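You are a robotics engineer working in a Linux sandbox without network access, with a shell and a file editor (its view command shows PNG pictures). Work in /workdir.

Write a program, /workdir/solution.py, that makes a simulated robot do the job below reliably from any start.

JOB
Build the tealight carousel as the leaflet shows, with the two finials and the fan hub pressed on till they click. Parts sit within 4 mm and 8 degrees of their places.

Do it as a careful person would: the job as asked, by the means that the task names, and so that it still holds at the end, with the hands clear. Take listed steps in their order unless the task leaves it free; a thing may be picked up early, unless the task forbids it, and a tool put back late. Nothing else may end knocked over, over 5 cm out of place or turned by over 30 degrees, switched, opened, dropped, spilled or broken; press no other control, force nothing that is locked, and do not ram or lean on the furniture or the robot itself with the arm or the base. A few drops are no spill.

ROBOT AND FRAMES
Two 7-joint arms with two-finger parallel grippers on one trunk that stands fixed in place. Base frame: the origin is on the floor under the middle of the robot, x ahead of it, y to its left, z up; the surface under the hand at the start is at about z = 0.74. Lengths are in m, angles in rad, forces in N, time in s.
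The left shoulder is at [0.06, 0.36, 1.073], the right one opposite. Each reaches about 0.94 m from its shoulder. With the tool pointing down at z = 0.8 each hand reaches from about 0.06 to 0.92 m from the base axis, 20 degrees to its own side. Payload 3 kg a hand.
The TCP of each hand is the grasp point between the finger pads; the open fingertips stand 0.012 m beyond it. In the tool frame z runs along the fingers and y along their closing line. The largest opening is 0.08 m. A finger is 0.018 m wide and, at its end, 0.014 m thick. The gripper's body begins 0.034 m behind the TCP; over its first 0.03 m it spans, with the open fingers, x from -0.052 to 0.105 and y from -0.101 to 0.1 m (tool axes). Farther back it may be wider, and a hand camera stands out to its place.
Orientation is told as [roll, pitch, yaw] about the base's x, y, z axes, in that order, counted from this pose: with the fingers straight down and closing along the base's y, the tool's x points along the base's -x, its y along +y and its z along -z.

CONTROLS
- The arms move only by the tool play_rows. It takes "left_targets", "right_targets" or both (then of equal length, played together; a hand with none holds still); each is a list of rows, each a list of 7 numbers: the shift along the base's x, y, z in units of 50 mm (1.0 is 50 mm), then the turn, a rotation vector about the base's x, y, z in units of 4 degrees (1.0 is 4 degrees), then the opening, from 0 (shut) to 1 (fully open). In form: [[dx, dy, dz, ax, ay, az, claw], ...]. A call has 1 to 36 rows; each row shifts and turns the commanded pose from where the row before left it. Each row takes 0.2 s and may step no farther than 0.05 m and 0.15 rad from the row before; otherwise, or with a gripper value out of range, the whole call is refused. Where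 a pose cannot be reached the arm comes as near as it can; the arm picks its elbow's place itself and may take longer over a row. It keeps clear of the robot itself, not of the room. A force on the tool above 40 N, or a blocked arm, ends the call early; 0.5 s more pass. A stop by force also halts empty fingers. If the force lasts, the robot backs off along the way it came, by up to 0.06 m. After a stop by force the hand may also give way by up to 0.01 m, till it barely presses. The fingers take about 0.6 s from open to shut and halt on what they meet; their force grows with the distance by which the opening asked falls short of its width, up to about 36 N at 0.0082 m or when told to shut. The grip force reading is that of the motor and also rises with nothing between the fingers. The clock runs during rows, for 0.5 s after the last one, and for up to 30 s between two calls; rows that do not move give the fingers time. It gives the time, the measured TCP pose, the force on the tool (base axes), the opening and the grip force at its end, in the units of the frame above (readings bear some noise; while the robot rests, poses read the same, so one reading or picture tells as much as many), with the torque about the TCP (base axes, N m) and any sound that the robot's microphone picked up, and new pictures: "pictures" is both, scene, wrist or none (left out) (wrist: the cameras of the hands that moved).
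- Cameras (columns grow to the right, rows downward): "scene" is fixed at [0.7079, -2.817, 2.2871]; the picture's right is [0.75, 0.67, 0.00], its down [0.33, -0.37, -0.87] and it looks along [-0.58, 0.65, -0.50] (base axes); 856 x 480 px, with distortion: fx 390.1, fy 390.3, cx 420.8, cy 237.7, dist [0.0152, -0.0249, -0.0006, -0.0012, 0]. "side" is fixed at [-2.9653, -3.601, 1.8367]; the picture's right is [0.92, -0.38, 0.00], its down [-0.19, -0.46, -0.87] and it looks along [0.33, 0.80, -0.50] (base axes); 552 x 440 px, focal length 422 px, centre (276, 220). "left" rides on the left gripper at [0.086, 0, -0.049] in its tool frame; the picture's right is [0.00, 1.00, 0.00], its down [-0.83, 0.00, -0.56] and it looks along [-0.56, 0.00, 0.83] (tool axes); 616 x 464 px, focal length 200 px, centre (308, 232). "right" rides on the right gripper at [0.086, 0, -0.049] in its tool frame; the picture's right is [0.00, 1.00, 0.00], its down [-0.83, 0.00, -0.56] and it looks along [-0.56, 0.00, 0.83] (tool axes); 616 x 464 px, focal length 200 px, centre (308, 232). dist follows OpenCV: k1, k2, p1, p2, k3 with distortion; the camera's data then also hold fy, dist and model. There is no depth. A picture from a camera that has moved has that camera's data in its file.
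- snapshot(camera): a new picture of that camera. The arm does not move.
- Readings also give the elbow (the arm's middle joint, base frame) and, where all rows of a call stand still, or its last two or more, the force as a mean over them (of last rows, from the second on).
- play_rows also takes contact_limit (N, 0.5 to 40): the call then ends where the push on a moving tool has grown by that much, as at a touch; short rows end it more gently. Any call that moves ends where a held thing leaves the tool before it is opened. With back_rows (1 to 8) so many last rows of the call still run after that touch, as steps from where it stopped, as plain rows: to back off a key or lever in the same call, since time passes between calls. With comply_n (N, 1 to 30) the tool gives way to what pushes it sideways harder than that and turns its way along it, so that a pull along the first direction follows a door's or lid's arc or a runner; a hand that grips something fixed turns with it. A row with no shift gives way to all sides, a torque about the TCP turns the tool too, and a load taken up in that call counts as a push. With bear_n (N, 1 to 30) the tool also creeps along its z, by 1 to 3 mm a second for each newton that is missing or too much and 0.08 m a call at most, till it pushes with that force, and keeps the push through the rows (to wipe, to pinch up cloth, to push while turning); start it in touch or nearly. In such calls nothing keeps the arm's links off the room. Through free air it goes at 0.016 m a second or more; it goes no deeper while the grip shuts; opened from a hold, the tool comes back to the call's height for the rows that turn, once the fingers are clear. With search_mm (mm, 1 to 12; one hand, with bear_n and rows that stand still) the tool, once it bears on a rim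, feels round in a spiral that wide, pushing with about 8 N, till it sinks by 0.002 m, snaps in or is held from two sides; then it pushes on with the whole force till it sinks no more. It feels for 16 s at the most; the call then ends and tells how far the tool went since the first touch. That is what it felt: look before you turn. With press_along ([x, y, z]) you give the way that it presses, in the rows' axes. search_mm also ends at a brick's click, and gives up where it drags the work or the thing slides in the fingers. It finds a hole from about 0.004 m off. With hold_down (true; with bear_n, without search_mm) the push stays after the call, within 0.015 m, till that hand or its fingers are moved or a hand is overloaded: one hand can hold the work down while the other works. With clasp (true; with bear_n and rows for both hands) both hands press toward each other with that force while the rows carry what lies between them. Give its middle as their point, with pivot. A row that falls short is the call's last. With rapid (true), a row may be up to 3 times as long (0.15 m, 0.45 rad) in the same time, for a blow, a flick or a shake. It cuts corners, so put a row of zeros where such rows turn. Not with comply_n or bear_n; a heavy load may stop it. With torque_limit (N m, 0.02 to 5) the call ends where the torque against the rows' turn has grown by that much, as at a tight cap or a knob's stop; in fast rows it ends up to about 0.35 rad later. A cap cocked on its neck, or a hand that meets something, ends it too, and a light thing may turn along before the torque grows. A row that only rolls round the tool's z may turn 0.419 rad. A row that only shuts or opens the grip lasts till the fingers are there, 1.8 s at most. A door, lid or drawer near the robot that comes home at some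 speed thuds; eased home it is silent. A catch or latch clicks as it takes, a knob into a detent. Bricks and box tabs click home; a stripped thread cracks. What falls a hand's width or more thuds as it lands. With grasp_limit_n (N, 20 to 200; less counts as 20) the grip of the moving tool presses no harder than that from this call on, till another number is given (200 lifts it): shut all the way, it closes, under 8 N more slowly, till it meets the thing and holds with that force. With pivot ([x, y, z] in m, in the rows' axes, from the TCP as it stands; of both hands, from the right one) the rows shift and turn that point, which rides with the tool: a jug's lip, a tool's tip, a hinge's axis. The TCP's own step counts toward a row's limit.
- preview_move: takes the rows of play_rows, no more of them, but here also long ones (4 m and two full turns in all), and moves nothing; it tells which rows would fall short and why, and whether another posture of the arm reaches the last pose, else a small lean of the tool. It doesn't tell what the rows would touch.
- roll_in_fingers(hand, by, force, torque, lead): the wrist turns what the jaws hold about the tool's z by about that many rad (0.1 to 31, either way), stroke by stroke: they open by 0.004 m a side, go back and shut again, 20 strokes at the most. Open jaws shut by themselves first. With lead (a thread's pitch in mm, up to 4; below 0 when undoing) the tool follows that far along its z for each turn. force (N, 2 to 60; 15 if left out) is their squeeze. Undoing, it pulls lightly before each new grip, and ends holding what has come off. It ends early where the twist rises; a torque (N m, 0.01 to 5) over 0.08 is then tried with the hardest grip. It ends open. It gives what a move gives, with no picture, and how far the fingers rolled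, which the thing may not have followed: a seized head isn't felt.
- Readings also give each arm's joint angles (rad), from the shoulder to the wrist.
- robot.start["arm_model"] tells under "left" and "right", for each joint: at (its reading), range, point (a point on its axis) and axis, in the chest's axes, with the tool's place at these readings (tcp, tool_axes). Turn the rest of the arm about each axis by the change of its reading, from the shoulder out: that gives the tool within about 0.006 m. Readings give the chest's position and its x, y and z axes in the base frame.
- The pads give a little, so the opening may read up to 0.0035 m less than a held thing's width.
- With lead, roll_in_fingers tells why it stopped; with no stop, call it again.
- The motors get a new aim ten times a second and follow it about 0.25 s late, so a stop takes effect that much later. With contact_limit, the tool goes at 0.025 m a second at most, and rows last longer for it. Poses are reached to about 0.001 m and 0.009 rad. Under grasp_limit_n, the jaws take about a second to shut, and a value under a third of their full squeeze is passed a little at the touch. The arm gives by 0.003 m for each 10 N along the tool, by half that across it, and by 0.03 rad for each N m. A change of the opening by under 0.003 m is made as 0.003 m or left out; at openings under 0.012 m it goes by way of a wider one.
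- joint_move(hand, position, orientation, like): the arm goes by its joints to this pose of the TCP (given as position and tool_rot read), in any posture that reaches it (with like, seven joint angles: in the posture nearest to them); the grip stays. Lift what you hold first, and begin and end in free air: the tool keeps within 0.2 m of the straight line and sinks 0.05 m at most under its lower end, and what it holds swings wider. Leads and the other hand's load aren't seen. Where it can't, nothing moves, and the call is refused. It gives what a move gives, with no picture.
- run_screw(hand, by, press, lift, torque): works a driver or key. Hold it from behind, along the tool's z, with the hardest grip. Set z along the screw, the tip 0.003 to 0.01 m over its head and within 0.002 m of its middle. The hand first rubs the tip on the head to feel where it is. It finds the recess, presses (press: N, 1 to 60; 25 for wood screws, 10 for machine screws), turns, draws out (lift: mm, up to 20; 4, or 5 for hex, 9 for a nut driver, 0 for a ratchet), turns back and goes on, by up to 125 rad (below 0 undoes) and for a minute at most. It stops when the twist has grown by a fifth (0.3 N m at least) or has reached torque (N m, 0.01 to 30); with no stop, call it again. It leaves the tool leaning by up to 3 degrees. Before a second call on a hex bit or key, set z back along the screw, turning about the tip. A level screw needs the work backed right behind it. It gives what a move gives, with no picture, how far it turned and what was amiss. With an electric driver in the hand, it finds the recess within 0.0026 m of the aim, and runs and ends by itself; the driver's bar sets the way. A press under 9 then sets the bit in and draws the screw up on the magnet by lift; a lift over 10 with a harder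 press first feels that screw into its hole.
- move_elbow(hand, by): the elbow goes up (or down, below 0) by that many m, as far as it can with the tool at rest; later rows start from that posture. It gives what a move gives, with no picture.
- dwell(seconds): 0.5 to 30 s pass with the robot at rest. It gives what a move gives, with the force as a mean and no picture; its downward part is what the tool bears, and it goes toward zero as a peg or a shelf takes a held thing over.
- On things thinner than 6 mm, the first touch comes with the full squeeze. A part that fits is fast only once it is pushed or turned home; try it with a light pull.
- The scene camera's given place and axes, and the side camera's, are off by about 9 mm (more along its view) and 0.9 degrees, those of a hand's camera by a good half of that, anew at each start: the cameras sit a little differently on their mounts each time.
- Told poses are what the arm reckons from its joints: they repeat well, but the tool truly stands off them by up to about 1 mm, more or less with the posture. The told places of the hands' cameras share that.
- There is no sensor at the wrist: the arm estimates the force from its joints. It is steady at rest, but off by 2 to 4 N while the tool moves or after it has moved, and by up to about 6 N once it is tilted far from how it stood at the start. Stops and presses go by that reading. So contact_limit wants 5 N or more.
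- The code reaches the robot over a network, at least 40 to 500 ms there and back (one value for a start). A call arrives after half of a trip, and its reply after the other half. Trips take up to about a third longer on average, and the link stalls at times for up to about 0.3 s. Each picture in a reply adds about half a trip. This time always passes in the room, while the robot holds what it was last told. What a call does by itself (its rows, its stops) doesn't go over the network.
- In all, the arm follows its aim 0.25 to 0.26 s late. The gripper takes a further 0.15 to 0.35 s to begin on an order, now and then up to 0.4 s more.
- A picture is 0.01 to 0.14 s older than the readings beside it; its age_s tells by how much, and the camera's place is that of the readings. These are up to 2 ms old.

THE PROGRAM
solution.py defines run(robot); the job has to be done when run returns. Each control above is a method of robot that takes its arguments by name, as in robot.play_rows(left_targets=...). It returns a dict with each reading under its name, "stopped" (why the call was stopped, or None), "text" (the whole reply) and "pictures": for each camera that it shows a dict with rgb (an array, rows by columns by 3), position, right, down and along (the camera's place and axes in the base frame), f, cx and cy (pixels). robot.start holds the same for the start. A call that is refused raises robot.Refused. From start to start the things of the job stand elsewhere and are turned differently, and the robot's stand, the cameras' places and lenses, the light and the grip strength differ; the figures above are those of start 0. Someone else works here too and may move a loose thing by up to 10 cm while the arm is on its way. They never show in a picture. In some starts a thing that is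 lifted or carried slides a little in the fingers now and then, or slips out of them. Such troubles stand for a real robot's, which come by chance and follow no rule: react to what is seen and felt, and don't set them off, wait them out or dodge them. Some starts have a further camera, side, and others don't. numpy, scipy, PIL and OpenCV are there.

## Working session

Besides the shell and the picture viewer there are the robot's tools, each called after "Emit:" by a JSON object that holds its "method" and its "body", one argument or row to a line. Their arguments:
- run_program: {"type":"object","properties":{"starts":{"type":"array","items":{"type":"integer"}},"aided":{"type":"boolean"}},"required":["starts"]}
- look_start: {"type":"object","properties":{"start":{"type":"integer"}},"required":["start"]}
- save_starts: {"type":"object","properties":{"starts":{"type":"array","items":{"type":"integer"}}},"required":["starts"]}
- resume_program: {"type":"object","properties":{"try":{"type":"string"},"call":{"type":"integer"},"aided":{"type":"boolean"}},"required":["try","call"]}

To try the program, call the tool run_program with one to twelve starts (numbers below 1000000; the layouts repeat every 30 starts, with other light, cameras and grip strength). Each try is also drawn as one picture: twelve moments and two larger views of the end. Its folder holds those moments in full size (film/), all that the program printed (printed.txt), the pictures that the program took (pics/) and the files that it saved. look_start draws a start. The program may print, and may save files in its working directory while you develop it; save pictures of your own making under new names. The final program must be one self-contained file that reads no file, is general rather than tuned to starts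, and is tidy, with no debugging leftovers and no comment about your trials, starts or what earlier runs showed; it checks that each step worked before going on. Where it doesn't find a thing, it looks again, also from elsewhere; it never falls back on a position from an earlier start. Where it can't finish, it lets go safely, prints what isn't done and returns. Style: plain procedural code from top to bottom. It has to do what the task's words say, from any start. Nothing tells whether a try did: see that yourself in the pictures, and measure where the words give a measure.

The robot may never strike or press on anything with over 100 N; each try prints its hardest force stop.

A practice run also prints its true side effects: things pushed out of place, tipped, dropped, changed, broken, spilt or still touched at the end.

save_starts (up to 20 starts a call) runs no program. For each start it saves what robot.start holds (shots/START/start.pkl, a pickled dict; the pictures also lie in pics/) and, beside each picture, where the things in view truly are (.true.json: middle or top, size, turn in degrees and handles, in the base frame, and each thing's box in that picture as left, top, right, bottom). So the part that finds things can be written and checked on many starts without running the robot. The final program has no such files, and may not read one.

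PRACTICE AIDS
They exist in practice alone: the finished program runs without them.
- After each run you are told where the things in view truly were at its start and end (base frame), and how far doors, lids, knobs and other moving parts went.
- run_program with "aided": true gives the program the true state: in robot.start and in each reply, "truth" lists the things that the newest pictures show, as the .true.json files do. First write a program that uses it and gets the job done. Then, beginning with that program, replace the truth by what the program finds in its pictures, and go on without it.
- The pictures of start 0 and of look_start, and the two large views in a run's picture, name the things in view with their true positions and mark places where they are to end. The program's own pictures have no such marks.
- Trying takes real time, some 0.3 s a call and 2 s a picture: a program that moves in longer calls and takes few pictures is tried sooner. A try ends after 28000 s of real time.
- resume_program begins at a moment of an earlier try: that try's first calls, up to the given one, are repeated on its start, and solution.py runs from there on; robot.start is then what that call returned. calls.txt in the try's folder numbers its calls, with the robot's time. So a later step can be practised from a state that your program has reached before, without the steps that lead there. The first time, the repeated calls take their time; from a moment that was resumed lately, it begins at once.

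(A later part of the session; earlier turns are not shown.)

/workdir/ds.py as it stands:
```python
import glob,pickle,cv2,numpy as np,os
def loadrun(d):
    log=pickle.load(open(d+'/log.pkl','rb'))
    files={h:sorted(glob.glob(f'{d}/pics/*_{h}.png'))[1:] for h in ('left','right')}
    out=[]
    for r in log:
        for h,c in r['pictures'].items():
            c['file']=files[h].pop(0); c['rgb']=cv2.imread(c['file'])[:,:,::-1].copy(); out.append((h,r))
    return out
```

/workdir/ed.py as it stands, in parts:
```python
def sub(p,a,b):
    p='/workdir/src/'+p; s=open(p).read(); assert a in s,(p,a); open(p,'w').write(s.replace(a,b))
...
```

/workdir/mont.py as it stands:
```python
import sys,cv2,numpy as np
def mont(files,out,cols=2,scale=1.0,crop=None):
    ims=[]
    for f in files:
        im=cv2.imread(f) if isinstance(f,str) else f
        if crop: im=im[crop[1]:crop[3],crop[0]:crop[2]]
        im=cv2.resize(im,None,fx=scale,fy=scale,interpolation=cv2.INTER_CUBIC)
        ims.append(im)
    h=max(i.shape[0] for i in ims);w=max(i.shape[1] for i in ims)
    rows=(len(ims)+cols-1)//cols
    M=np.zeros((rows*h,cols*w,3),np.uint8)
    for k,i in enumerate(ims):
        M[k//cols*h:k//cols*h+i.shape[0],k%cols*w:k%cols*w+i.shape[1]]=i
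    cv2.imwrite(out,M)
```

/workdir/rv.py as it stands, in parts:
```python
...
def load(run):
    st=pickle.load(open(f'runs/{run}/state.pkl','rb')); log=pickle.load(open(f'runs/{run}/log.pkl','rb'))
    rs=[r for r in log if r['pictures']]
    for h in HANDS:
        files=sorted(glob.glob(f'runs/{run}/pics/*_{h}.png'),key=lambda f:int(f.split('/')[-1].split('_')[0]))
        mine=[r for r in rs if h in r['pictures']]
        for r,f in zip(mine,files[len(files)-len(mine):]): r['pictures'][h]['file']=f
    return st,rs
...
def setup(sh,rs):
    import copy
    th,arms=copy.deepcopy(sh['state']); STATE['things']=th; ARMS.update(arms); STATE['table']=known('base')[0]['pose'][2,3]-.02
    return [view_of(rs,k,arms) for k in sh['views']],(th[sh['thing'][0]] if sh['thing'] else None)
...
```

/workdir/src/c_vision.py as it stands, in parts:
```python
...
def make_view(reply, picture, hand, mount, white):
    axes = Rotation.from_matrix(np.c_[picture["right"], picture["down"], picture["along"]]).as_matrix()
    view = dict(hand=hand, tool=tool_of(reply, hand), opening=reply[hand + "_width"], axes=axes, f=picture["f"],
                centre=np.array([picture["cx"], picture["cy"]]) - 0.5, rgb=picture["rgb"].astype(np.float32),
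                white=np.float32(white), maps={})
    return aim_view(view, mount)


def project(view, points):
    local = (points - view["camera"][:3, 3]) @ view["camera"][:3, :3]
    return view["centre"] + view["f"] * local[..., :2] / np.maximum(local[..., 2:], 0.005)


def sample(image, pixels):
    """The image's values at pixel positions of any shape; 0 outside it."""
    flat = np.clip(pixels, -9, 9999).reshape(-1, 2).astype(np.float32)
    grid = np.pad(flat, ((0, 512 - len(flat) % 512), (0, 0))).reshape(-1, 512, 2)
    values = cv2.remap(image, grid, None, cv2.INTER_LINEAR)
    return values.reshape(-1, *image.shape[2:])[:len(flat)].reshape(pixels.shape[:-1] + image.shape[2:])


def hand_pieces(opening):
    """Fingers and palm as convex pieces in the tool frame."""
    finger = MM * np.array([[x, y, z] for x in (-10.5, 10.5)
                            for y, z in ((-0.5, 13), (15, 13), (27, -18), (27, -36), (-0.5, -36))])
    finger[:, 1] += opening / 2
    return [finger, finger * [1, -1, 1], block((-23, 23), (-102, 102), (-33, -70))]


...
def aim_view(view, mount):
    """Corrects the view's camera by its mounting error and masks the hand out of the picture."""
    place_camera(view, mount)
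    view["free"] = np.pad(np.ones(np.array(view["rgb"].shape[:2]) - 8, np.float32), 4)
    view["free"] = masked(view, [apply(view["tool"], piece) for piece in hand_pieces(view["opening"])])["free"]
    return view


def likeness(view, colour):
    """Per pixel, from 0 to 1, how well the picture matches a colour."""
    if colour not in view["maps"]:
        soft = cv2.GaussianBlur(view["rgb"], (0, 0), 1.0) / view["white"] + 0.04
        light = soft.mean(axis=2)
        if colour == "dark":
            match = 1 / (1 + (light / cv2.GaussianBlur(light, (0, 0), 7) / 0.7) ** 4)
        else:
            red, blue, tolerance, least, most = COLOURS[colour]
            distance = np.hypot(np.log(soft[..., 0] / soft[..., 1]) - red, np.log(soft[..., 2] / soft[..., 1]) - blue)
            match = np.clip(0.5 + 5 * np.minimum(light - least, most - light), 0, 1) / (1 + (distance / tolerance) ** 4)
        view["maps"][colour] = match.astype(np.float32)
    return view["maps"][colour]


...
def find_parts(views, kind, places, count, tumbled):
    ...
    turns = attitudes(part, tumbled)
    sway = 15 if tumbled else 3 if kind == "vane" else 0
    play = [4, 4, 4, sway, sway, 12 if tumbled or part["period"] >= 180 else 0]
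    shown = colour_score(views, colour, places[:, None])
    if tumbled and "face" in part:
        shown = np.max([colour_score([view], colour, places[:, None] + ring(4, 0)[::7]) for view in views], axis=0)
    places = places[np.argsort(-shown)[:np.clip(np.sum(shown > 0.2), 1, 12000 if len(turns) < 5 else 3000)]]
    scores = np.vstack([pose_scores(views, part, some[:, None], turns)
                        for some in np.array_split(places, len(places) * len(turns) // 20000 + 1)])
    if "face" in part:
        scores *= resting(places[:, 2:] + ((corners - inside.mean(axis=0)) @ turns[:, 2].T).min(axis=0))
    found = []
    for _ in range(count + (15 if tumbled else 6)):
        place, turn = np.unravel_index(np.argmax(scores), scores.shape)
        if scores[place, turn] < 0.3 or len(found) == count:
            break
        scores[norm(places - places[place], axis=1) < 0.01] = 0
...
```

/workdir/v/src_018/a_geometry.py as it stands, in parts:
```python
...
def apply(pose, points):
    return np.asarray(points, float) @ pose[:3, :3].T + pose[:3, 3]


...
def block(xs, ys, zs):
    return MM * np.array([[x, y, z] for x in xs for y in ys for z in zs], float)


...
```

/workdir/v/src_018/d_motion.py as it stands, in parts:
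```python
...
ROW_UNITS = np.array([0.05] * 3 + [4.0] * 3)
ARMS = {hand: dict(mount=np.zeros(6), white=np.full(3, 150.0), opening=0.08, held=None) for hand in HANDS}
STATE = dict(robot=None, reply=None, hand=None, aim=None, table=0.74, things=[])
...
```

```bash
cd /workdir && cat src/f_survey.py src/g_grasp.py
```

```text
# ---------------------------------------------------------------- finding the kit

# How many there are of each part and how high its middle stands over the table in the tray (mm).
KIT = {"hub": (1, 33), "finial": (2, 25), "tree": (3, 38), "turntable": (1, 27), "pillar": (2, 75), "beam": (1, 30),
       "vane": (6, 36), "tealight": (4, 25)}
LOOK_ALIKE = [{"base", "beam"}, {"turntable", "pillar", "vane"}]
# Views for calibrating: yaw from the arm's bearing, lean, roll, and the camera's distance and height from the base.
BASE_VIEWS = [(0, 0, 0, 0.10, 0.27), (-80, 0, 0, 0.06, 0.20), (0, 0, 20, 0.06, 0.20), (80, 0, 0, 0.06, 0.20),
              (0, 25, 0, 0.14, 0.16), (0, -20, 0, 0.0, 0.22)]
# Views of each side of the table: the camera's place from the base's middle, yaw and lean.
SIDE_VIEWS = {
    "left": [((-0.30, 0.20, 0.15), 0, -20), ((-0.08, 0.04, 0.18), 70, 0), ((-0.03, 0.22, 0.20), 0, 0),
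             ((0.06, 0.40, 0.20), -90, 0), ((0.23, 0.22, 0.21), -165, 0)],
    "right": [((-0.18, -0.25, 0.22), 0, 0), ((-0.05, -0.52, 0.22), 60, 0), ((0.0, -0.28, 0.24), -45, 0)],
}


def white_of(pixels):
    """The colour of the lighter half of the grey among these pixels."""
    grey = pixels[np.ptp(np.log(pixels + 5), axis=1) < 0.25]
    return np.median(grey[grey.sum(axis=1) >= np.median(grey.sum(axis=1))], axis=0)


def balance(hand, views, points):
    """Sets the hand's white from the grey that its views show at these points."""
    pixels = [project(view, points) for view in views]
    ARMS[hand]["white"] = white_of(np.vstack(
        [sample(view["rgb"], each)[sample(view["free"], each) > 0.99] for view, each in zip(views, pixels)]))
    for view in views:
        view.update(white=np.float32(ARMS[hand]["white"]), maps={})


def find_base():
    """Finds the base and the leaflet roughly, at first from where the hands stand."""
    table = lattice([0.58, 0, STATE["table"]], [0.26, 0.4, 0], 0.01)
    for attempt in range(3):
        views = []
        for hand, side in zip(HANDS, (1, -1)):
            if attempt:
                move(hand, frame([0.25 + 0.15 * attempt, side * 0.2, 1.1], -side * 15) @ FINGERS_DOWN)
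            views.append(view_here(hand))
            balance(hand, views[-1:], table)
        base, score = find_flat(views, "base", table + 0.02 * UP, [-90])
        behind = lattice(base[:3, 3] + [0.18, 0, -0.02], [0.09, 0.16, 0], 0.01)
        leaflet, shown = find_flat(views, "leaflet", behind, range(-9, 10, 3))
        if score > 0.35 and shown > 0.15:
            STATE["things"] += [dict(kind="base", pose=base, host=None), dict(kind="leaflet", pose=leaflet, host=None)]
            return True
    return False


def calibrate(hand):
    """Finds the hand camera's white and its true place on the hand by looking at the base. Gives the views."""
    base = known("base")[0]
    views = []
    for extra in (0.0, 0.03):
        bearing = heading(base["pose"][:3, 3] - SHOULDERS[hand])
        for turn, lean, roll, back, height in BASE_VIEWS:
            place = base["pose"][:3, 3] - (back + extra) * toward(bearing + turn) + (height + extra) * UP
            place[2] = max(place[2], STATE["table"] + 0.235) if turn or roll else place[2]
            views += look_from(hand, camera_at(place, bearing + turn, lean, roll))
        if len(views) < 4:
            continue
        balance(hand, views, apply(base["pose"], ring(120, -20)))
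        start = find_flat(views[:1], "base", lattice(base["pose"][:3, 3], [0.12, 0.12, 0], 0.008), [-90])[0]
        ARMS[hand]["mount"], pose, good = solve_mount(views, start)
        if good > 0.5:
            base["pose"], STATE["table"] = pose, pose[2, 3] - 0.02
            return [aim_view(view, ARMS[hand]["mount"]) for view in views]
    return []


def seek(views, kind, centre, reach):
    """Looks in the views for those of a kind that are missing, upright at first, and notes the ones that it finds."""
    count, height = KIT[kind]
    alike = {"leaflet", kind}.union(*(group for group in LOOK_ALIKE if kind in group))
    for tumbled in (False, True):
        places = lattice([*centre[:2], STATE["table"] + (25 if tumbled else height) * MM], [*reach, 0.02], 0.004)
        if tumbled and any(thing["host"] for thing in known("turntable")):
            aloft = lattice(raised(known("base")[0]["pose"], 0.1)[:3, 3], [0.11, 0.11, 0.07], 0.005)
            places = np.vstack([places, aloft[(np.abs(aloft - centre)[:, :2] < reach).all(axis=1)]])
        while views and len(known(kind)) < count:
            hidden = [corners for thing in STATE["things"] if thing["kind"] in alike for corners in corners_of(thing)]
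            found = find_parts([masked(view, hidden) for view in views], kind, places, count - len(known(kind)), tumbled)
            if not found:
                break
            for thing in found:
                place = None if kind in PINS else place_of(kind, thing["pose"], 0.003)
                STATE["things"].append(dict(thing, host=place and place["host"]))


def find_leaflet(views):
    behind = lattice(known("base")[0]["pose"][:3, 3] + [0.18, 0, -0.02], [0.09, 0.16, 0], 0.01)
    rough = find_flat(views, "leaflet", behind, range(-9, 10, 3))[0]
    known("leaflet")[0]["pose"] = fit(views, PARTS["leaflet"], rough, [8, 8, 0, 0, 0, 3])[0]


def find_support(thing, views, least):
    """Finds the base or a tray within a hand's width of where it is thought to be."""
    part, pose = as_seen(thing), thing["pose"]
    views = [masked(view, corners_of(known("leaflet")[0])) for view in unhidden(views, thing)]
    yaws = heading(pose[:, 0]) + np.arange(-15, 16, 3)
    rough = find_flat(views, thing["kind"], lattice(pose[:3, 3], [0.12, 0.12, 0], 0.01), yaws)[0]
    if thing["kind"] == "base":
        rough[:3, :3] = pose[:3, :3]
        rough = fit(views, dict(part, holes=[]), rough, [8, 8, 0, 0, 0, 0], (14, 7, 3))[0]
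        rough = spin_onto_holes(views, part, rough) if len(part["holes"]) > 2 else rough
        pose, good = fit(views, part, rough, [2, 2, 0, 0, 0, 2])
    else:
        pose, good = max((fit(views, part, shifted(rough, by), [8, 8, 0, 0, 0, 3], (14, 7, 3, 2))
                          for by in lattice([0, 0, 0], [0.02, 0.02, 0], 0.02)), key=lambda result: result[1])
    note("support", thing["kind"], round(good, 2), step_between(thing["pose"], pose) / [MM, MM, MM, 1, 1, 1])  #DEV
    if good > least:
        carry_along(thing, pose)


def survey(hand, views):
    """Finds the tray on the hand's side and the parts on and round it."""
    middle, side = known("base")[0]["pose"][:3, 3], 1 if hand == "left" else -1
    for place, yaw, lean in SIDE_VIEWS[hand]:
        views = views + look_from(hand, camera_at(middle + place, yaw, lean))
    for kind in KIT:
        if (kind in ("beam", "vane", "tealight")) == (hand == "left"):
            seek(views, kind, middle + [0, side * 0.3, 0], [0.3, 0.28])
    tray = dict(kind="rack" if hand == "left" else "tray", pose=frame(middle + [-0.03, side * 0.28, -0.002]), host=None)
    find_support(tray, views, 0.25)
    STATE["things"].append(tray)
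    note("survey", hand, len(views), {kind: len(known(kind)) for kind in KIT})  #DEV
    record("survey", tray, views, tray["pose"], 0)  #DEV


def look_round(centre):
    """Views of a place from several sides, by the nearer hand unless the other one holds a part."""
    hand = min(HANDS, key=lambda each: (not ARMS[each]["held"], norm(centre - SHOULDERS[each])))
    if not ARMS[hand]["held"]:
        ARMS[hand]["opening"] = 0.08
    bearing = heading(centre - SHOULDERS[hand]) + WRIST_MIDDLE[hand]
    place = np.r_[centre[:2], STATE["table"] + 0.225]
    views = [view for yaw in bearing + np.array([-135, -45, 45, 135])
             for view in look_from(hand, camera_at(place - 0.11 * toward(yaw), yaw))]
    for thing in known("base") + known("tray") + known("rack"):
        if views and norm((thing["pose"][:3, 3] - centre)[:2]) < 0.15 and not in_place(thing, views):
            find_support(thing, views, 0.5)
    return views


def search(centre, kinds):
    """Looks round a place, and then ever farther from it, till no part of these kinds is missing."""
    sweep = lattice(known("base")[0]["pose"][:3, 3] + [-0.03, 0, 0], [0.11, 0.44, 0], 0.22)
    for place in [centre, *sweep[np.argsort(norm(sweep - centre, axis=1))]]:
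        views = look_round(place)
        for kind in KIT:
            seek(views, kind, place, [0.18, 0.18])
        note("searched", place, len(views), {kind: len(known(kind)) for kind in KIT})  #DEV
        record("search", known("base")[0], views, known("base")[0]["pose"], 0)  #DEV
        if all(len(known(kind)) == KIT[kind][0] for kind in kinds):
            break


def take_stock():
    """Finds the base, calibrates both cameras on it and finds the parts. Tells if the work can begin."""
    if not find_base():
        return False
    seen = []
    for hand in ("right", "left"):
        views = calibrate(hand)
        if not views:
            return False
        seen += views
        find_leaflet(seen)
        survey(hand, views)
    missing = [kind for kind, (count, _) in KIT.items() if len(known(kind)) < count]
    if missing:
        search(known("base")[0]["pose"][:3, 3], missing)
    return True


# ---------------------------------------------------------------- choosing a grasp

# Where the pads take each part, how wide it is there, and how far it goes into its place (mm).
GRIPS = {"tealight": ((0, 0, 12), 38, 7), "turntable": ((0, 0, 113), 5.4, 14), "tree": ((0, 0, 12.5), 23, 8),
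         "pillar": ((0, 0, 86), 17.5, 14), "beam": ((0, 0, 7), 24, 37), "finial": ((0, 0, 5.5), 15, 8),
         "hub": ((0, 0, 18), 58, 8), "vane": ((14, 0, 5.5), 10, 10)}
LEANS = [0] + [side * lean for lean in (8, 15, 22, 30, 38, 46, 55, 65) for side in (1, -1)]
# The tilts at which a part may be set down to be taken anew: it then stands, or falls upright or onto its rim.
RELEASES = {"tealight": (0, 15, 30, 45, 90, 105), "hub": (0, 90), "finial": (0, 15), "tree": (0,)}
UNREACHABLE = {hand: [] for hand in HANDS}


def opening_for(kind):
    return round((GRIPS[kind][1] + 12) * MM, 3)


def entry_of(kind):
    return GRIPS[kind][2] * MM


def grasps(kind, tumbled):
    """Tool poses in a part's frame, each with its cost; more of them for a part that has fallen over."""
    period = PARTS[kind]["period"] or 15
    return [(abs(lean) / 25 + depth / 20 + lower / 20,
             frame(MM * (GRIPS[kind][0] - lower * UP), spin, lean) @ FINGERS_DOWN @ frame([0, 0, -depth * MM]))
            for spin in range(0, period, 180 if period >= 180 else 15)
            for lean in (range(-135, 136, 5) if tumbled else LEANS) for depth in (3.5, 6.5, 9.5)
            for lower in ((0, 3, 6) if tumbled and kind == "tealight" else (0,))]


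def spare_places(thing):
    """Clear spots on the base and the trays, with the part more upright than now or, at more cost, just as it lies."""
    kind, now = thing["kind"], tilt(thing["pose"])
    corners = np.vstack([each for _, each in PARTS[kind]["pieces"]])
    middle = (corners.min(axis=0) + corners.max(axis=0)) / 2
    room = solid([turned(*((norm(corners - middle, axis=1).max() / MM + 15, z) for z in (4, 60)))])
    spots = [known("base")[0]["pose"][:3, 3]] + [
        spot for tray in known("tray") + known("rack")
        for spot in apply(tray["pose"], block(range(-100, 101, 50), range(-80, 81, 80), [0]))]
    spots = [spot for spot in spots if gap(room, frame(spot), others(thing)) > 0.001]
    places = []
    for slant in [each for each in RELEASES.get(kind, ()) if each < now - 10] + [now]:
        for pose in alike(kind, thing["pose"])[::1 if PARTS[kind]["period"] else 24]:
            righted = nudged(pose, np.r_[-pose[:3, 3], (now - slant) * toward(heading(pose[:3, 2]) - 90)])
            for each in (frame(yaw=yaw) @ righted for yaw in range(0, 360, 20)):
                foot = np.r_[apply(each, middle)[:2], apply(each, corners)[:, 2].min()]
                places += [dict(cost=slant / 45 + (slant == now), pose=shifted(each, spot - foot), host=None)
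                           for spot in spots]
    return places


def strains(hand, tools):
    """How awkward each of these tool poses is for the arm."""
    lean, length, turn = 180 - tilt(tools), stretch(hand, tools), twist(hand, tools)
    barred = (lean > 75) | (length < FOLDED) | (length > STRETCHED) | (turn > 150)
    barred |= norm(tools[:, :2, 3] - SHOULDERS[hand][:2] * [1, -1], axis=1) < 0.3
    barred |= (tools[:, 2, :3] @ np.vstack(PALM[:-1]).T).min(axis=1) + tools[:, 2, 3] < STATE["table"] + 0.005
    for pose in UNREACHABLE[hand]:
        barred |= (norm(tools[:, :, 3] - pose[:, 3], axis=1) < 0.01) & (norm(tools - pose, axis=(1, 2)) < 0.3)
    cost = (turn / 180) ** 2 + (lean / 60) ** 2 + 8 * np.abs(length - np.clip(length, 0.25, 0.57))
    return np.where(barred, np.inf, cost)


def crowding(tool, opening, things):
    """How tight the open hand's way straight down to a pose is."""
    total = 0
    for lift in (0, 0.008, 0.025, 0.05, 0.09):
        for shape, least in ((fingers(opening), 1.4 * MM), (solid_of("palm"), 5 * MM)):
            room = gap(shape, raised(tool, lift), things)
            if room < least:
                return np.inf
            total += 0.4 * least * (1 / room - 1 / FAR)
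    return total


def easiest(tools, costs, opening, things):
    """Which of the tool poses is the cheapest when its crowding is added, and what it costs."""
    best, bound = None, np.inf
    for index in np.argsort(costs):
        if costs[index] + 0.5 >= bound:
            break
        cost = costs[index] + crowding(tools[index], opening, things)
        if cost < bound:
            best, bound = index, cost
    return best, bound


def choose(thing, targets):
    """The hand, the thing's pose and the grasp with which it best gets to one of the targets, and that target."""
    kind, options = thing["kind"], []
    sources, places = np.array(alike(kind, thing["pose"])), np.array([target["pose"] for target in targets])
    extra = np.array([target["cost"] for target in targets])
    for cost, grasp in grasps(kind, tilt(thing["pose"]) > 10):
        for hand in HANDS:
            taking = strains(hand, sources @ grasp) + cost + (0.1 if hand != STATE["hand"] else 0)
            giving = strains(hand, places @ grasp) + extra
            options.append((taking.min() + giving.min(), hand, grasp, taking, giving))
    best, bound = None, np.inf
    for least, hand, grasp, taking, giving in sorted(options, key=lambda option: option[0]):
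        if least + 1.0 >= bound:
            break
        source, first = easiest(sources @ grasp, taking, opening_for(kind), STATE["things"])
        if first + giving.min() < bound:
            target, second = easiest(places @ grasp, giving, opening_for(kind), others(thing))
            if first + second < bound:
                best, bound = (hand, sources[source], grasp, targets[target]), first + second
    note("choose", kind, round(bound, 2), *(best and (best[0], coordinates(best[0], best[1] @ best[2]), coordinates(best[0], best[3]["pose"] @ best[2])) or ()))  #DEV
    return best


def plan(thing, targets):
    """A choice of hand, grasp and target that the robot says it can reach."""
    for _ in range(16):
        choice = choose(thing, targets) if targets else None
        if choice is None:
            break
        hand, source, grasp, target = choice
        make_room(hand)
        raise_elbow(hand)
        poses = [aim_of(hand)]
        for tool in (source @ grasp, target["pose"] @ grasp):
            poses += way(hand, poses[-1], tool, tool[2, 3] + 0.1)
            if not feasible(hand, poses):
                UNREACHABLE[hand].append(tool)
                break
        else:
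            return choice
    return None
```

```bash
cd /workdir && cat src/h_job.py x/common.py x/drop.py rv.py
```

```text
# ---------------------------------------------------------------- building

# The pins that stand out of the beam and take the parts that click, in those parts' frames.
PINS = {"finial": dict(pieces=[("beech", turned((3.9, 1), (3.9, 7), (3.1, 8)))], holes=[]),
        "hub": dict(pieces=[("brass", turned((2.7, -16), (2.7, 7), (1.9, 8)))], holes=[])}
SETBACKS = 15


def holding(hand):
    held = ARMS[hand]["held"]
    return held is not None and abs(STATE["reply"][hand + "_width"] + 0.001 - held["width"]) < 0.003


def inspect(hand, view):
    """Measures how the held part lies in the fingers, in which it may slide down or swing. Tells if it could."""
    held, tool = ARMS[hand]["held"], view["tool"]
    plumb = tool @ frame(pitch=np.degrees(np.arctan2(-tool[2, 0], -tool[2, 2])))
    pose, good = measure([view], PARTS[held["kind"]], tool @ held["hold"], [0.3, 1, 4, 1, 8, 1], plumb)
    note("inspect", held["kind"], round(good, 2), (step_between(held["hold"], inv(tool) @ pose) / [MM, MM, MM, 1, 1, 1]).round(1))  #DEV
    record("inspect", held, [view], pose, good)  #DEV
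    if good > 0.3:
        held.update(hold=inv(tool) @ pose, pose=pose)
    return good > 0.3 and holding(hand)


def let_go(hand):
    """Opens the fingers and takes them up and off the part."""
    held = ARMS[hand]["held"]
    held["pose"] = tool_now(hand) @ held["hold"]
    grip(hand, max(opening_for(held["kind"]), min(STATE["reply"][hand + "_width"] + 0.01, 0.08)))
    ARMS[hand]["held"] = None
    move(hand, raised(aim_of(hand), 0.035), stride=0.006)


def pick(hand, thing, grasp):
    """Takes a part out of where it lies. Tells if it is in the hand."""
    kind, tool = thing["kind"], thing["pose"] @ grasp
    ARMS[hand]["opening"] = opening_for(kind)
    views = look_from(hand, tool @ frame([-0.07, 0.02, -0.06])) + look_from(hand, raised(tool, 0.04))
    if not views or not locate(thing, views):
        return False
    tool = thing["pose"] @ grasp
    if not travel(hand, raised(tool, 0.03)) or move(hand, tool, stride=0.005, contact_limit=7)["stopped"]:
        note("pick blocked")  #DEV
        move(hand, raised(aim_of(hand), 0.04), stride=0.01)
        return False
    hold = inv(grasp)
    hold[[0, 2], 3] = (inv(tool_now(hand)) @ thing["pose"])[[0, 2], 3]
    thing.update(hold=hold, width=round(GRIPS[kind][1] * MM, 3))
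    ARMS[hand]["held"] = thing
    grip(hand, 0)
    if holding(hand):
        move(hand, raised(aim_of(hand), min(entry_of(kind), 0.014) + 0.008), stride=0.004)
    if not holding(hand):
        let_go(hand)
    return holding(hand)


def press(hand, force, rows, **options):
    """Pushes the held part down. Tells if it clicked."""
    heard = play(hand, [aim_of(hand)] * rows, bear_n=force, press_along=[0, 0, -1], **options).get("heard", "")
    return "snap" in heard or "click" in heard


def insert(hand, goal):
    """Lowers the held part into its place and presses it home. Tells if it got there."""
    kind = ARMS[hand]["held"]["kind"]
    deep_enough = goal[2, 3] + (0.0045 if kind in PINS else 0.0025)
    clicked = press(hand, 10, 30 if kind == "beam" else 18)
    note("inserted", kind, (tool_now(hand)[:3, 3] - goal[:3, 3]) / MM)  #DEV
    if holding(hand) and not clicked and tool_now(hand)[2, 3] > deep_enough:
        clicked = press(hand, 10, 10, search_mm=3)
        note("felt", (tool_now(hand)[:3, 3] - goal[:3, 3]) / MM)  #DEV
    if not holding(hand) or not clicked and tool_now(hand)[2, 3] > deep_enough:
        return False
    if kind in PINS and not (clicked or any(press(hand, force, 12) for force in (15, 20, 25, 30, 34))):
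        print("No click was heard from the", kind)
    return True


def sight_place(kind, host, spot, views):
    """Measures where the held part has to go; None if what it goes on is not there."""
    if kind in PINS:
        beam = known("beam")[0]
        place = host["pose"] @ spot
        place = frame(place[:3, 3] if host is beam else beam["pose"][:3, 3] + 29 * MM * UP, heading(place[:, 0]))
        views = unhidden(views, beam, *known("pillar"), *known("turntable"))
        pose, good = fit(views, PINS[kind], place, [2, 2, 0, 0, 0, 0], (7, 4, 3, 2))
        note("pin", round(good, 2), (pose[:3, 3] - place[:3, 3]) / MM)  #DEV
        record("pin", ARMS[views[-1]["hand"]]["held"], views, pose, good)  #DEV
        if good > 0.4 and apart(pose, place) < 0.004:
            return pose
        return place if in_place(beam, views) else None
    if kind != "beam":
        return host["pose"] @ spot if locate(host, views) else None
    if not all([locate(thing, views) for thing in known("pillar") + known("turntable")]):
        return None
    first, second = (apply(pillar["pose"], 112 * MM * UP) for pillar in known("pillar"))
    yaw = heading((host["pose"] @ spot)[:, 0])
    note("pins", first, second, "tip", apply(known("turntable")[0]["pose"], 0.13 * UP), norm(first - second))  #DEV
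    return frame((first + second) / 2 - 17 * MM * UP, yaw + wrapped(heading(second - first) - yaw, 180))


def put(hand, host, spot):
    """Fits the held part at a spot on its host and lets go of it. Tells if it went in."""
    thing, place, views = ARMS[hand]["held"], host["pose"] @ spot, []
    kind, entry = thing["kind"], entry_of(thing["kind"])
    for aside in (0.045, -0.045) if kind == "beam" else (0.04,):
        if holding(hand):
            views += look_from(hand, raised(place, entry) @ inv(thing["hold"]) @ frame([-0.04, aside, -0.035]))
    for above in (0.03, 0.007):
        if not (holding(hand) and travel(hand, raised(place, entry + above) @ inv(thing["hold"]))):
            return False
        views.append(view_here(hand))
        place = sight_place(kind, host, spot, views) if inspect(hand, views[-1]) else None
        if place is None:
            return False
    goal = place @ inv(thing["hold"])
    if kind == "beam":
        tip = apply(known("turntable")[0]["pose"], 0.13 * UP)
        move(hand, shifted(goal, np.r_[(tip - place[:3, 3])[:2], entry + 0.003]), stride=0.01, still=1)
        move(hand, raised(goal, 0.022), stride=0.003, contact_limit=8)
    else:
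        move(hand, raised(goal, entry + 0.003), stride=0.01, still=1)
    note("over", (step_between(goal, tool_now(hand)) / [MM, MM, MM, 1, 1, 1]).round(1))  #DEV
    if not (holding(hand) and insert(hand, goal)):
        move(hand, raised(aim_of(hand), entry + 0.015), stride=0.004)
        return False
    let_go(hand)
    thing.update(host=host, pose=host["pose"] @ spot if kind in ("beam", "pillar") else place)
    return True


def set_down(hand, place):
    """Lowers the held part to a place till it touches, and lets go of it."""
    held = ARMS[hand]["held"]
    if holding(hand) and travel(hand, raised(place, 0.03) @ inv(held["hold"])):
        inspect(hand, view_here(hand))
    if holding(hand):
        down = (place @ inv(held["hold"]))[2, 3] - aim_of(hand)[2, 3] - 0.002
        move(hand, raised(aim_of(hand), down), stride=0.004, contact_limit=6)
    let_go(hand)


def carry_over(hand, thing, grasp, target):
    """Takes a part to its target. Tells if it then sits in its place on the carousel."""
    host, tool = target["host"], thing["pose"] @ grasp
    if not pick(hand, thing, grasp):
        UNREACHABLE[hand].append(tool)
        return False
    if host is None:
        set_down(hand, target["pose"])
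        return False
    source, spot = thing["pose"], inv(host["pose"]) @ target["pose"]
    for _ in range(3):
        if put(hand, host, spot):
            return (thing["kind"] in PINS or in_place(thing, [view_here(hand)])
                    or in_place(thing, look_round(middle_of(thing))))
        if not holding(hand):
            break
        look_round(known("base")[0]["pose"][:3, 3])
    UNREACHABLE[hand].append(tool)
    set_down(hand, source)
    return False


def next_move(kind):
    """The part to take next and the plan for it: to its place if possible, else to where it can be taken anew."""
    loose = sorted((thing for thing in known(kind) if not thing["host"]), key=lambda thing: tilt(thing["pose"]) // 10)
    for direct in (True, False):
        for thing in loose:
            choice = plan(thing, free_places(kind) if direct else spare_places(thing))
            if choice:
                return thing, choice
    return None, None


def wanting():
    """The kinds of which not all are in their places, in the leaflet's order."""
    return [kind for kind in STEPS if sum(bool(thing["host"]) for thing in known(kind)) < KIT[kind][0]]


def build():
    """Fits part after part in the leaflet's order. After a setback it finds the part anew and goes on from there."""
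    for kind in STEPS:
        setbacks = 0
        while kind in wanting():
            if setbacks >= SETBACKS:
                return
            checkpoint(kind)  #DEV
            thing, choice = next_move(kind)
            if choice is None:
                setbacks += SETBACKS // 3
                for poses in UNREACHABLE.values():
                    poses.clear()
                loose = [thing for thing in known(kind) if not thing["host"]]
                STATE["things"] = others(*loose[:1])
                search(middle_of((loose + known("base"))[0]), [kind])
                continue
            hand, thing["pose"], grasp, target = choice
            if not carry_over(hand, thing, grasp, target):
                setbacks += 1
                say("setback", kind, "at call", len(LOG) + OFFSET[0], "shunt" if target["host"] is None else "")  #DEV
                STATE["things"] = others(thing)
                search(middle_of(thing), [kind])


def run(robot):
    STATE.update(robot=robot, reply=robot.start)
    if take_stock():
        build()
    for hand in HANDS:
        park(hand)
    print("Not done: " + ", ".join(wanting()) if wanting() else "The carousel is built.")


import pickle, base64, copy, time, traceback
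LOG, SHOTS, CHECKS, VIEWS = [], [], {}, []
NOTES = open("notes.txt", "w")
OFFSET = [0]
FAULT = globals().get("FAULT")
T0 = time.time()
def note(*a):
    print(*[np.round(x, 4).tolist() if isinstance(x, np.ndarray) else x for x in a], file=NOTES, flush=True)
def say(*a):
    note("SAY", *a); print(*a)
class Spy:
    def __init__(self, robot):
        self.robot = robot; self.start = robot.start; self.Refused = robot.Refused
    def __getattr__(self, name):
        def call(**k):
            try:
                r = (name == "play_rows" and FAULT and FAULT(self.robot, k)) or getattr(self.robot, name)(**k)
            except self.Refused as e:
                note("  refused", name, e); raise
            if name in ("play_rows", "joint_move", "move_elbow"):
                h = "left" if "left_targets" in k or k.get("hand") == "left" else "right"
                extra = {a: b for a, b in r.items() if not a.startswith(("left_", "right_", "chest")) and "allow a turn" not in a and "head pan" not in a and "stops so far" not in a and a not in ("time", "stopped", "text", "pictures", "truth", "head pan tilt")}
                note("  #%d" % (len(LOG) + 1 + OFFSET[0]), name[0], h[0], len(k.get(h + "_targets", [])), {a: b for a, b in k.items() if "targets" not in a and a != "pictures"} or "",
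                     "t=%.1f" % r["time"], r[h + "_position"], np.degrees(r[h + "_tool_rot"]).round(1), "F", np.array(r[h + "_ft_force"]).round(1), "w", r[h + "_width"], r[h + "_grip_force"], r["stopped"] or "", extra or "", r[h + "_elbow"] if name == "move_elbow" else "", "PIC%d" % len(VIEWS) if r.get("pictures") else "")
            elif "fall short" in r.get("text", ""):
                note("  preview", r["text"][:300].replace("\n", " "))
            LOG.append({**r, "pictures": {c: {a: b for a, b in p.items() if a != "rgb"} for c, p in r.get("pictures", {}).items()}})
            return r
        return call
plain_view = make_view
def make_view(*a):
    view = plain_view(*a)
    view["index"] = len(VIEWS)
    VIEWS.append(len(LOG) - 1)
    return view
def record(tag, thing, views, pose, good):
    things = copy.deepcopy((STATE["things"], ARMS))
    SHOTS.append(dict(tag=tag, call=len(LOG) + OFFSET[0], thing=[k for k, t in enumerate(STATE["things"]) if t is thing], kind=thing["kind"], views=[v["index"] for v in views], pose=pose, good=good, state=things))
def checkpoint(tag):
    n = len(LOG) + OFFSET[0]
    note("CHECKPOINT", n, tag, "real %.0f" % (time.time() - T0))
    CHECKS[n] = pickle.dumps((ARMS, {k: v for k, v in STATE.items() if k not in ("robot", "views", "reply")}))
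plain_stock = take_stock
def take_stock():
    if not RESUME:
        return plain_stock()
    arms, state = pickle.loads(base64.b64decode(RESUME[1]))
    OFFSET[0] = RESUME[0]
    ARMS.update(arms); STATE.update(state)
    return True
plain_run = run
def run(robot):
    try:
        plain_run(Spy(robot))
    except Exception:
        note(traceback.format_exc()); print(traceback.format_exc()[-600:])
    finally:
        pickle.dump(LOG, open("log.pkl", "wb"))
        pickle.dump(dict(shots=SHOTS, checks=CHECKS, things=STATE["things"], arms=ARMS), open("state.pkl", "wb"))


DROP = dict(dice=None, kinds=None)
DROP_KINDS, DROP_COUNT = ["tealight", "turntable", "tree", "pillar", "beam", "finial", "hub", "vane"], 3
def FAULT(robot, k):
    h = "left" if "left_targets" in k else "right"
    rows, held = k[h + "_targets"], ARMS[h]["held"]
    if DROP["dice"] is None:
        DROP["dice"] = np.random.default_rng(int(robot.start["pictures"]["left"]["rgb"].sum()) if robot.start.get("pictures") else 1)
        DROP["kinds"] = list(DROP["dice"].permutation(DROP_KINDS)[:DROP_COUNT])
        say("will drop", [str(x) for x in DROP["kinds"]])
    if not held or held["kind"] not in DROP["kinds"] or len(rows) < 10 or len(k) > 2 or not holding(h):
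        return None
    DROP["kinds"].remove(held["kind"])
    n = int(DROP["dice"].integers(1, len(rows) - 1))
    rows = [list(r) for r in rows[:n + 3]]
    for r in rows[n:]:
        r[6] = min(1.0, (held["width"] + 0.012) / 0.08)
    robot.play_rows(**{h + "_targets": rows}, pictures="none")
    r = dict(robot.play_rows(**{h + "_targets": [[0] * 6 + [0.0]] * 3}, pictures="none"))
    r["stopped"] = "forced drop"
    say("dropped", held["kind"], "at call", len(LOG) + OFFSET[0], np.round(r[h + "_position"], 3), r[h + "_width"])
    return r
#!/usr/bin/env python3
# rv.py RUN [kind[:tag] | a-b] [size] [cols]: overlays of the fits
from dev import *
def load(run):
    st=pickle.load(open(f'runs/{run}/state.pkl','rb')); log=pickle.load(open(f'runs/{run}/log.pkl','rb'))
    rs=[r for r in log if r['pictures']]
    for h in HANDS:
        files=sorted(glob.glob(f'runs/{run}/pics/*_{h}.png'),key=lambda f:int(f.split('/')[-1].split('_')[0]))
        mine=[r for r in rs if h in r['pictures']]
        for r,f in zip(mine,files[len(files)-len(mine):]): r['pictures'][h]['file']=f
    return st,rs
def view_of(rs,k,arms):
    r=rs[k]; h=list(r['pictures'])[0]; p=r['pictures'][h]
    p['rgb']=cv2.imread(p['file'])[:,:,::-1].copy()
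    v=make_view(r,p,h,arms[h]['mount'],arms[h]['white']); v['index']=k
    return v
def setup(sh,rs):
    import copy
    th,arms=copy.deepcopy(sh['state']); STATE['things']=th; ARMS.update(arms); STATE['table']=known('base')[0]['pose'][2,3]-.02
    return [view_of(rs,k,arms) for k in sh['views']],(th[sh['thing'][0]] if sh['thing'] else None)
if __name__=='__main__':
    run=sys.argv[1]; sel=sys.argv[2]; size=int(sys.argv[3]) if len(sys.argv)>3 else 400; cols=int(sys.argv[4]) if len(sys.argv)>4 else 4
    st,rs=load(run); ims=[]
    for i,sh in enumerate(st['shots']):
        if sel[0].isdigit():
            a,b=map(int,sel.split('-'))
            if not a<=sh['call']<=b: continue
        elif sh['kind']!=sel.split(':')[0] or (':' in sel and sh['tag']!=sel.split(':')[1]): continue
        views,thing=setup(sh,rs)
        if sh['tag']=='locate': views=unhidden(views,thing)
        for v in views:
            try: im=draw(v,[(PARTS[sh['kind']],sh['pose'])],size,15)
            except Exception as e: continue
            cv2.putText(im,f"{i} #{sh['call']} {sh['tag']} v{v['index']} {sh['good']:.2f}",(3,14),0,0.5,(0,255,0),1); ims.append(im)
    mont(ims[:24],'v/r.png',cols)
```

```bash
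cd /workdir && cp -r src v/src_019 && cat dev.py && cat ed.py && ls runs | tail -30
```

```text
import glob,sys,time,pickle
exec(''.join(open(f).read() for f in sorted(glob.glob('/workdir/src/[a-y]_*.py'))))
from ds import loadrun
from mont import mont
np.set_printoptions(precision=2,suppress=True,linewidth=170)
def draw(view,items,scale=3,pad=25,span=2,gain=None):
    "items: [(part,pose)] ; crop around them, rot180"
    P=np.vstack([o[2] for part,pose in items for o in outlines(view,part,pose)])
    x0,y0=np.clip(P.min(0)-pad,0,[600,450]).astype(int);x1,y1=np.clip(P.max(0)+pad,[x0+8,y0+8],[616,464]).astype(int)
    im=np.clip(view['rgb'][y0:y1,x0:x1,::-1]*(gain or 170/view['white'].mean()),0,255).astype('u1')
    if scale>20: scale=scale/max(im.shape[:2])
    im=cv2.resize(im,None,fx=scale,fy=scale,interpolation=cv2.INTER_CUBIC)
    for part,pose in items:
        for o in outlines(view,part,pose):
            for u in o[2]:
                q=((u-[x0,y0]+.5)*scale-.5); cv2.circle(im,(int(q[0]*8),int(q[1]*8)),6,(0,255,255) if sample(view['free'],u[None])[0]>.99 else (255,0,255),-1,cv2.LINE_AA,3)
    return im[::-1,::-1].copy()
def whiteof(views,base):
    pts=apply(base,np.array([0.12*toward(a)-0.02*UP for a in range(0,360,5)]))
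    c=np.vstack([sample(v['rgb'],project(v,pts))[sample(v['free'],project(v,pts))>.99] for v in views])
    c=c[np.ptp(np.log(c+5),axis=1)<0.25]
    return np.median(c[c.sum(1)>=np.median(c.sum(1))],0)
def dataset(s):
    L=loadrun(f'runs/007_start{s}'); cal=pickle.load(open(f'runs/007_start{s}/cal.pkl','rb'))
    return {h:[make_view(r,r['pictures'][h],h,cal[h][0],cal[h][1]) for hh,r in L if hh==h] for h in HANDS},cal['right'][2]
def rect(view,o,u,v,ur,vr,res=1.0,grid=50):
    a=np.arange(ur[0],ur[1],res)*MM;b=np.arange(vr[1],vr[0],-res)*MM
    A,B=np.meshgrid(a,b)
    px=project(view,np.array(o)+A[...,None]*np.array(u)+B[...,None]*np.array(v))
    im=np.clip(sample(view['rgb'],px)[...,::-1]*170/view['white'][::-1],0,255).astype('u1').copy()
    for k in range(int(np.ceil(ur[0]/grid))*grid,ur[1],grid):
        x=int(round((k-ur[0])/res))
        for m in range(int(np.ceil(vr[0]/grid))*grid,vr[1],grid):
            cv2.drawMarker(im,(x,int(round((vr[1]-m)/res))),(255,255,0),cv2.MARKER_CROSS,5,1)
        cv2.putText(im,str(k),(x-8,im.shape[0]-3),0,0.35,(0,255,255),1)
    for m in range(int(np.ceil(vr[0]/grid))*grid,vr[1],grid):
        cv2.putText(im,str(m),(0,int(round((vr[1]-m)/res))+3),0,0.35,(0,255,255),1)
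    return im
def note(*a):
    if VERBOSE: print(*[np.round(x,4).tolist() if isinstance(x,np.ndarray) else x for x in a])
VERBOSE=True
def record(*a): pass
def sub(p,a,b):
    p='/workdir/src/'+p; s=open(p).read(); assert a in s,(p,a); open(p,'w').write(s.replace(a,b))
def cut(p,a,b,new):
    p='/workdir/src/'+p; s=open(p).read(); i=s.index(a); j=s.index(b,i) if b else len(s); open(p,'w').write(s[:i]+new+s[j:])
017_start34
017_start35
017_start36
017_start39
017_start40
017_start41
017_start43
017_start47
017_start48
017_start50
018_start62
018_start63
018_start65
018_start66
018_start67
018_start68
018_start70
018_start71
019_start72
019_start73
019_start74
019_start75
019_start76
019_start77
019_start78
019_start79
019_start80
019_start81
019_start82
019_start83
```

```bash
cd /workdir && python3 - <<'E'
from ed import *
sub('c_vision.py','''rgb=picture["rgb"].astype(np.float32),
                white=np.float32(white), maps={})''','''rgb=np.uint8(picture["rgb"]),
                white=np.float32(white), maps={})''')
sub('c_vision.py','''    """The image's values at pixel positions of any shape; 0 outside it."""''','''    """An 8-bit image's values, from 0 to 1, at pixel positions of any shape; 0 outside it."""''')
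sub('c_vision.py','values = cv2.remap(image, grid, None, cv2.INTER_LINEAR)\n','values = cv2.remap(image, grid, None, cv2.INTER_LINEAR) / np.float32(255)\n')
sub('c_vision.py','np.pad(np.ones(np.array(view["rgb"].shape[:2]) - 8, np.float32), 4)','np.pad(np.full(np.array(view["rgb"].shape[:2]) - 8, 255, np.uint8), 4)')
sub('c_vision.py','''    """Per pixel, from 0 to 1, how well the picture matches a colour."""''','''    """An 8-bit image of how well the picture matches a colour."""''')
sub('c_vision.py','cv2.GaussianBlur(view["rgb"], (0, 0), 1.0)','cv2.GaussianBlur(view["rgb"] / np.float32(255), (0, 0), 1.0)')
sub('c_vision.py','view["maps"][colour] = match.astype(np.float32)','view["maps"][colour] = np.uint8(255 * match + 0.5)')
sub('c_vision.py','// 20000 + 1','// 8000 + 1')
sub('d_motion.py','white=np.full(3, 150.0)','white=np.full(3, 0.6)')
sub('f_survey.py','np.log(pixels + 5)','np.log(pixels + 0.02)')
s=open('dev.py').read()
s=s.replace("(gain or 170/view['white'].mean())","(gain or 170/255/view['white'].mean())")
s=s.replace("def dataset(s):","""_mv=make_view
def make_view(r,p,h,m,w):
    w=np.array(w,float); return _mv(r,p,h,m,w/255 if w.max()>2 else w)
def dataset(s):""")
open('dev.py','w').write(s)
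E
grep -n "inspect vane\|inspect" runs/019_start73/notes.txt | tail -22; python3 rv.py 019_start73 vane:inspect 380 4
```

```text
492:inspect beam 0.84 [0.0, -0.1, 0.1, 0.0, -0.1, 0.1]
505:inspect beam 0.78 [-0.0, -0.1, -0.1, 0.0, 0.0, 0.1]
543:inspect finial 0.88 [-0.5, -0.3, -0.3, 0.0, -1.8, -0.0]
547:inspect finial 0.84 [0.6, 0.2, -0.1, 0.0, 2.3, -0.0]
573:inspect finial 0.91 [-0.6, -0.3, -1.0, -0.1, -2.2, 0.0]
577:inspect finial 0.83 [0.5, 0.2, 0.2, -0.2, 1.9, 0.0]
603:inspect hub 0.79 [0.8, -0.1, -0.8, -0.7, 1.4, 0.2]
607:inspect hub 0.76 [0.2, -0.2, -0.2, 0.5, 0.1, 0.1]
635:inspect vane 0.92 [0.4, -0.1, 0.2, 0.5, 0.6, -0.0]
641:inspect vane 0.96 [0.0, -0.0, -0.2, 0.3, -0.1, 0.1]
672:inspect vane 0.96 [0.3, -0.1, -0.0, 0.4, 0.4, 0.0]
678:inspect vane 0.98 [0.1, -0.0, 0.0, 0.2, 0.2, -0.0]
709:inspect vane 0.97 [-0.1, -0.0, 0.2, 0.2, -1.5, -0.0]
715:inspect vane 0.98 [-0.1, -0.2, -0.8, 0.4, -0.6, 0.1]
746:inspect vane 0.94 [0.4, -0.2, -0.2, 0.3, 0.7, 0.1]
752:inspect vane 0.96 [-0.1, -0.1, -0.4, 0.2, -0.2, -0.0]
783:inspect vane 0.96 [-0.4, -0.2, -0.7, 1.2, 1.6, 0.1]
789:inspect vane 0.98 [-0.2, -0.3, -0.4, 0.1, -0.3, 0.1]
823:inspect vane 0.73 [-1.1, 0.3, 1.0, -0.1, -4.0, 0.1]
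829:inspect vane 0.8 [-1.0, -0.1, 1.0, 0.1, -3.4, -0.0]
853:inspect vane 0.65 [-1.3, 0.1, 0.6, 0.0, -4.3, 0.0]
859:inspect vane 0.7 [-1.2, -0.0, 1.2, 0.0, -3.5, -0.0]
```

View /workdir/v/r.png

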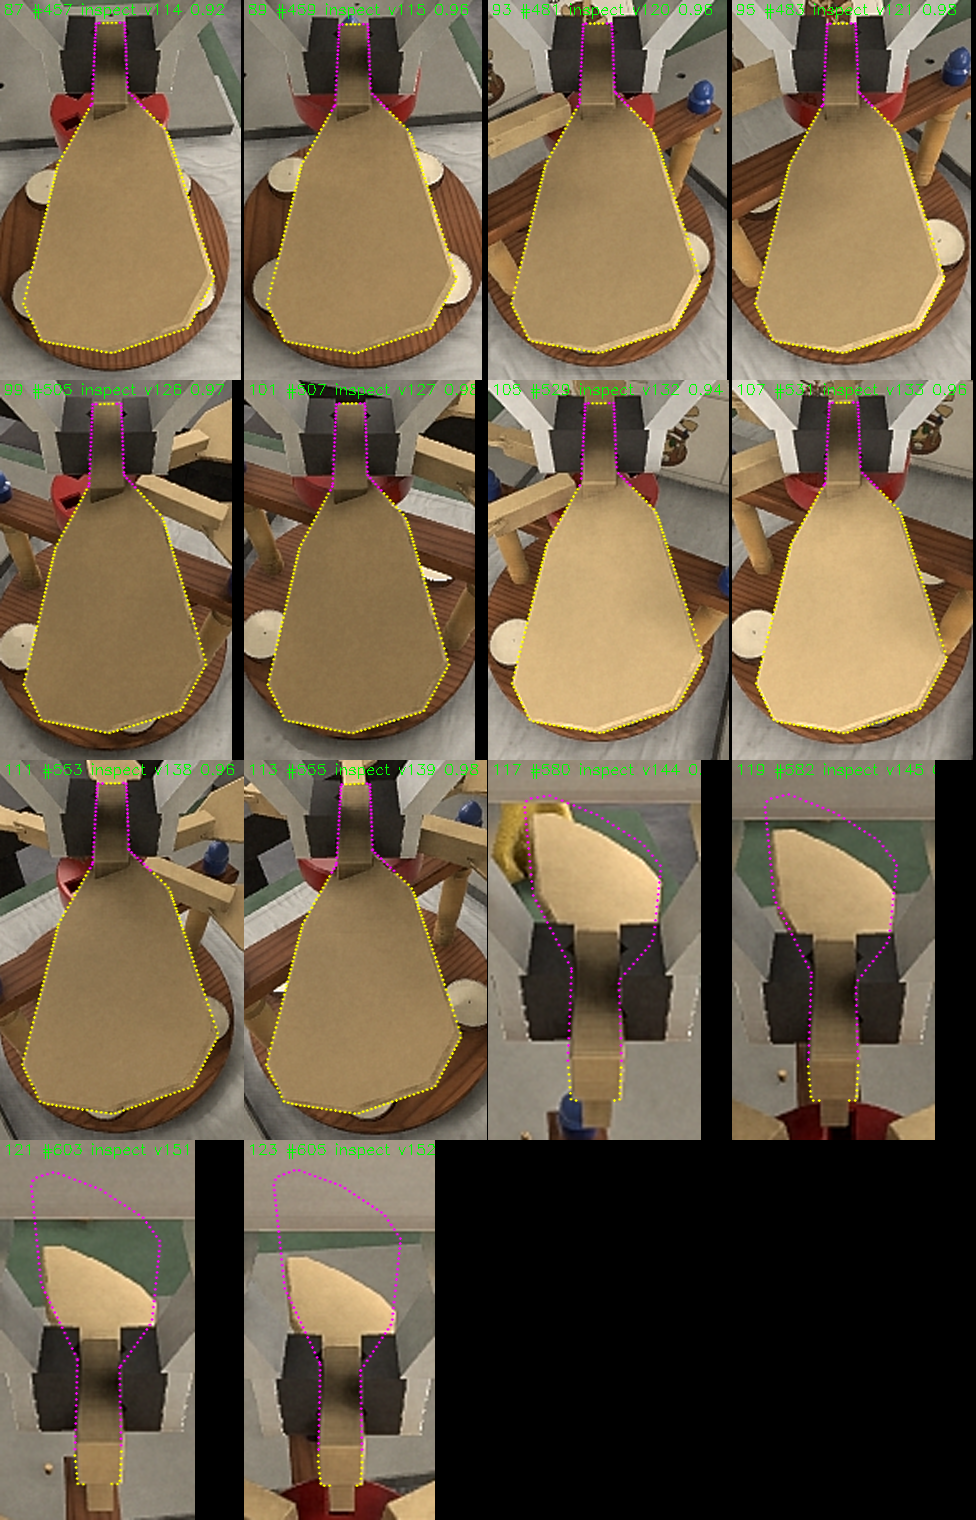

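```bash
cd /workdir && cat > t22.py <<'E'
from rv import *
st,rs=load('019_start73')
ims=[]
def newp(opening):
    F=[block((-9.8, 9.8), (-0.3, 15), (13, -5.5)), np.vstack([block((-10.5, 10.5), (4, 16), [-5]), block((-11.5, 11.5), (13, 27), (-18,-36))])]
    return [(c + [0, opening / 2, 0]) * [1, side, 1] for c in F for side in (1,-1)]+[block((-23, 23), (-102, 102), (-33, -70))]
for i in (117,87,60,5):
    sh=st['shots'][i]; views,th=setup(sh,rs); v=views[-1]
    im=cv2.resize(np.clip(v['rgb'][:,:,::-1]*1.3,0,255).astype('u1'),None,fx=4,fy=4,interpolation=cv2.INTER_CUBIC)
    for P,c in ((hand_pieces(v['opening']),(255,0,255)),(newp(v['opening']),(0,255,0))):
        for p in P:
            h=cv2.convexHull(np.clip((project(v,apply(v['tool'],p))+.5)*4,-9999,9999).astype(np.int32)); cv2.polylines(im,[h],True,c,1)
    ims.append(im[200*4:400*4,188*4:428*4][::-1,::-1].copy())
mont(ims,'v/r.png',2)
E
python3 t22.py
```

```text
(no output)
```

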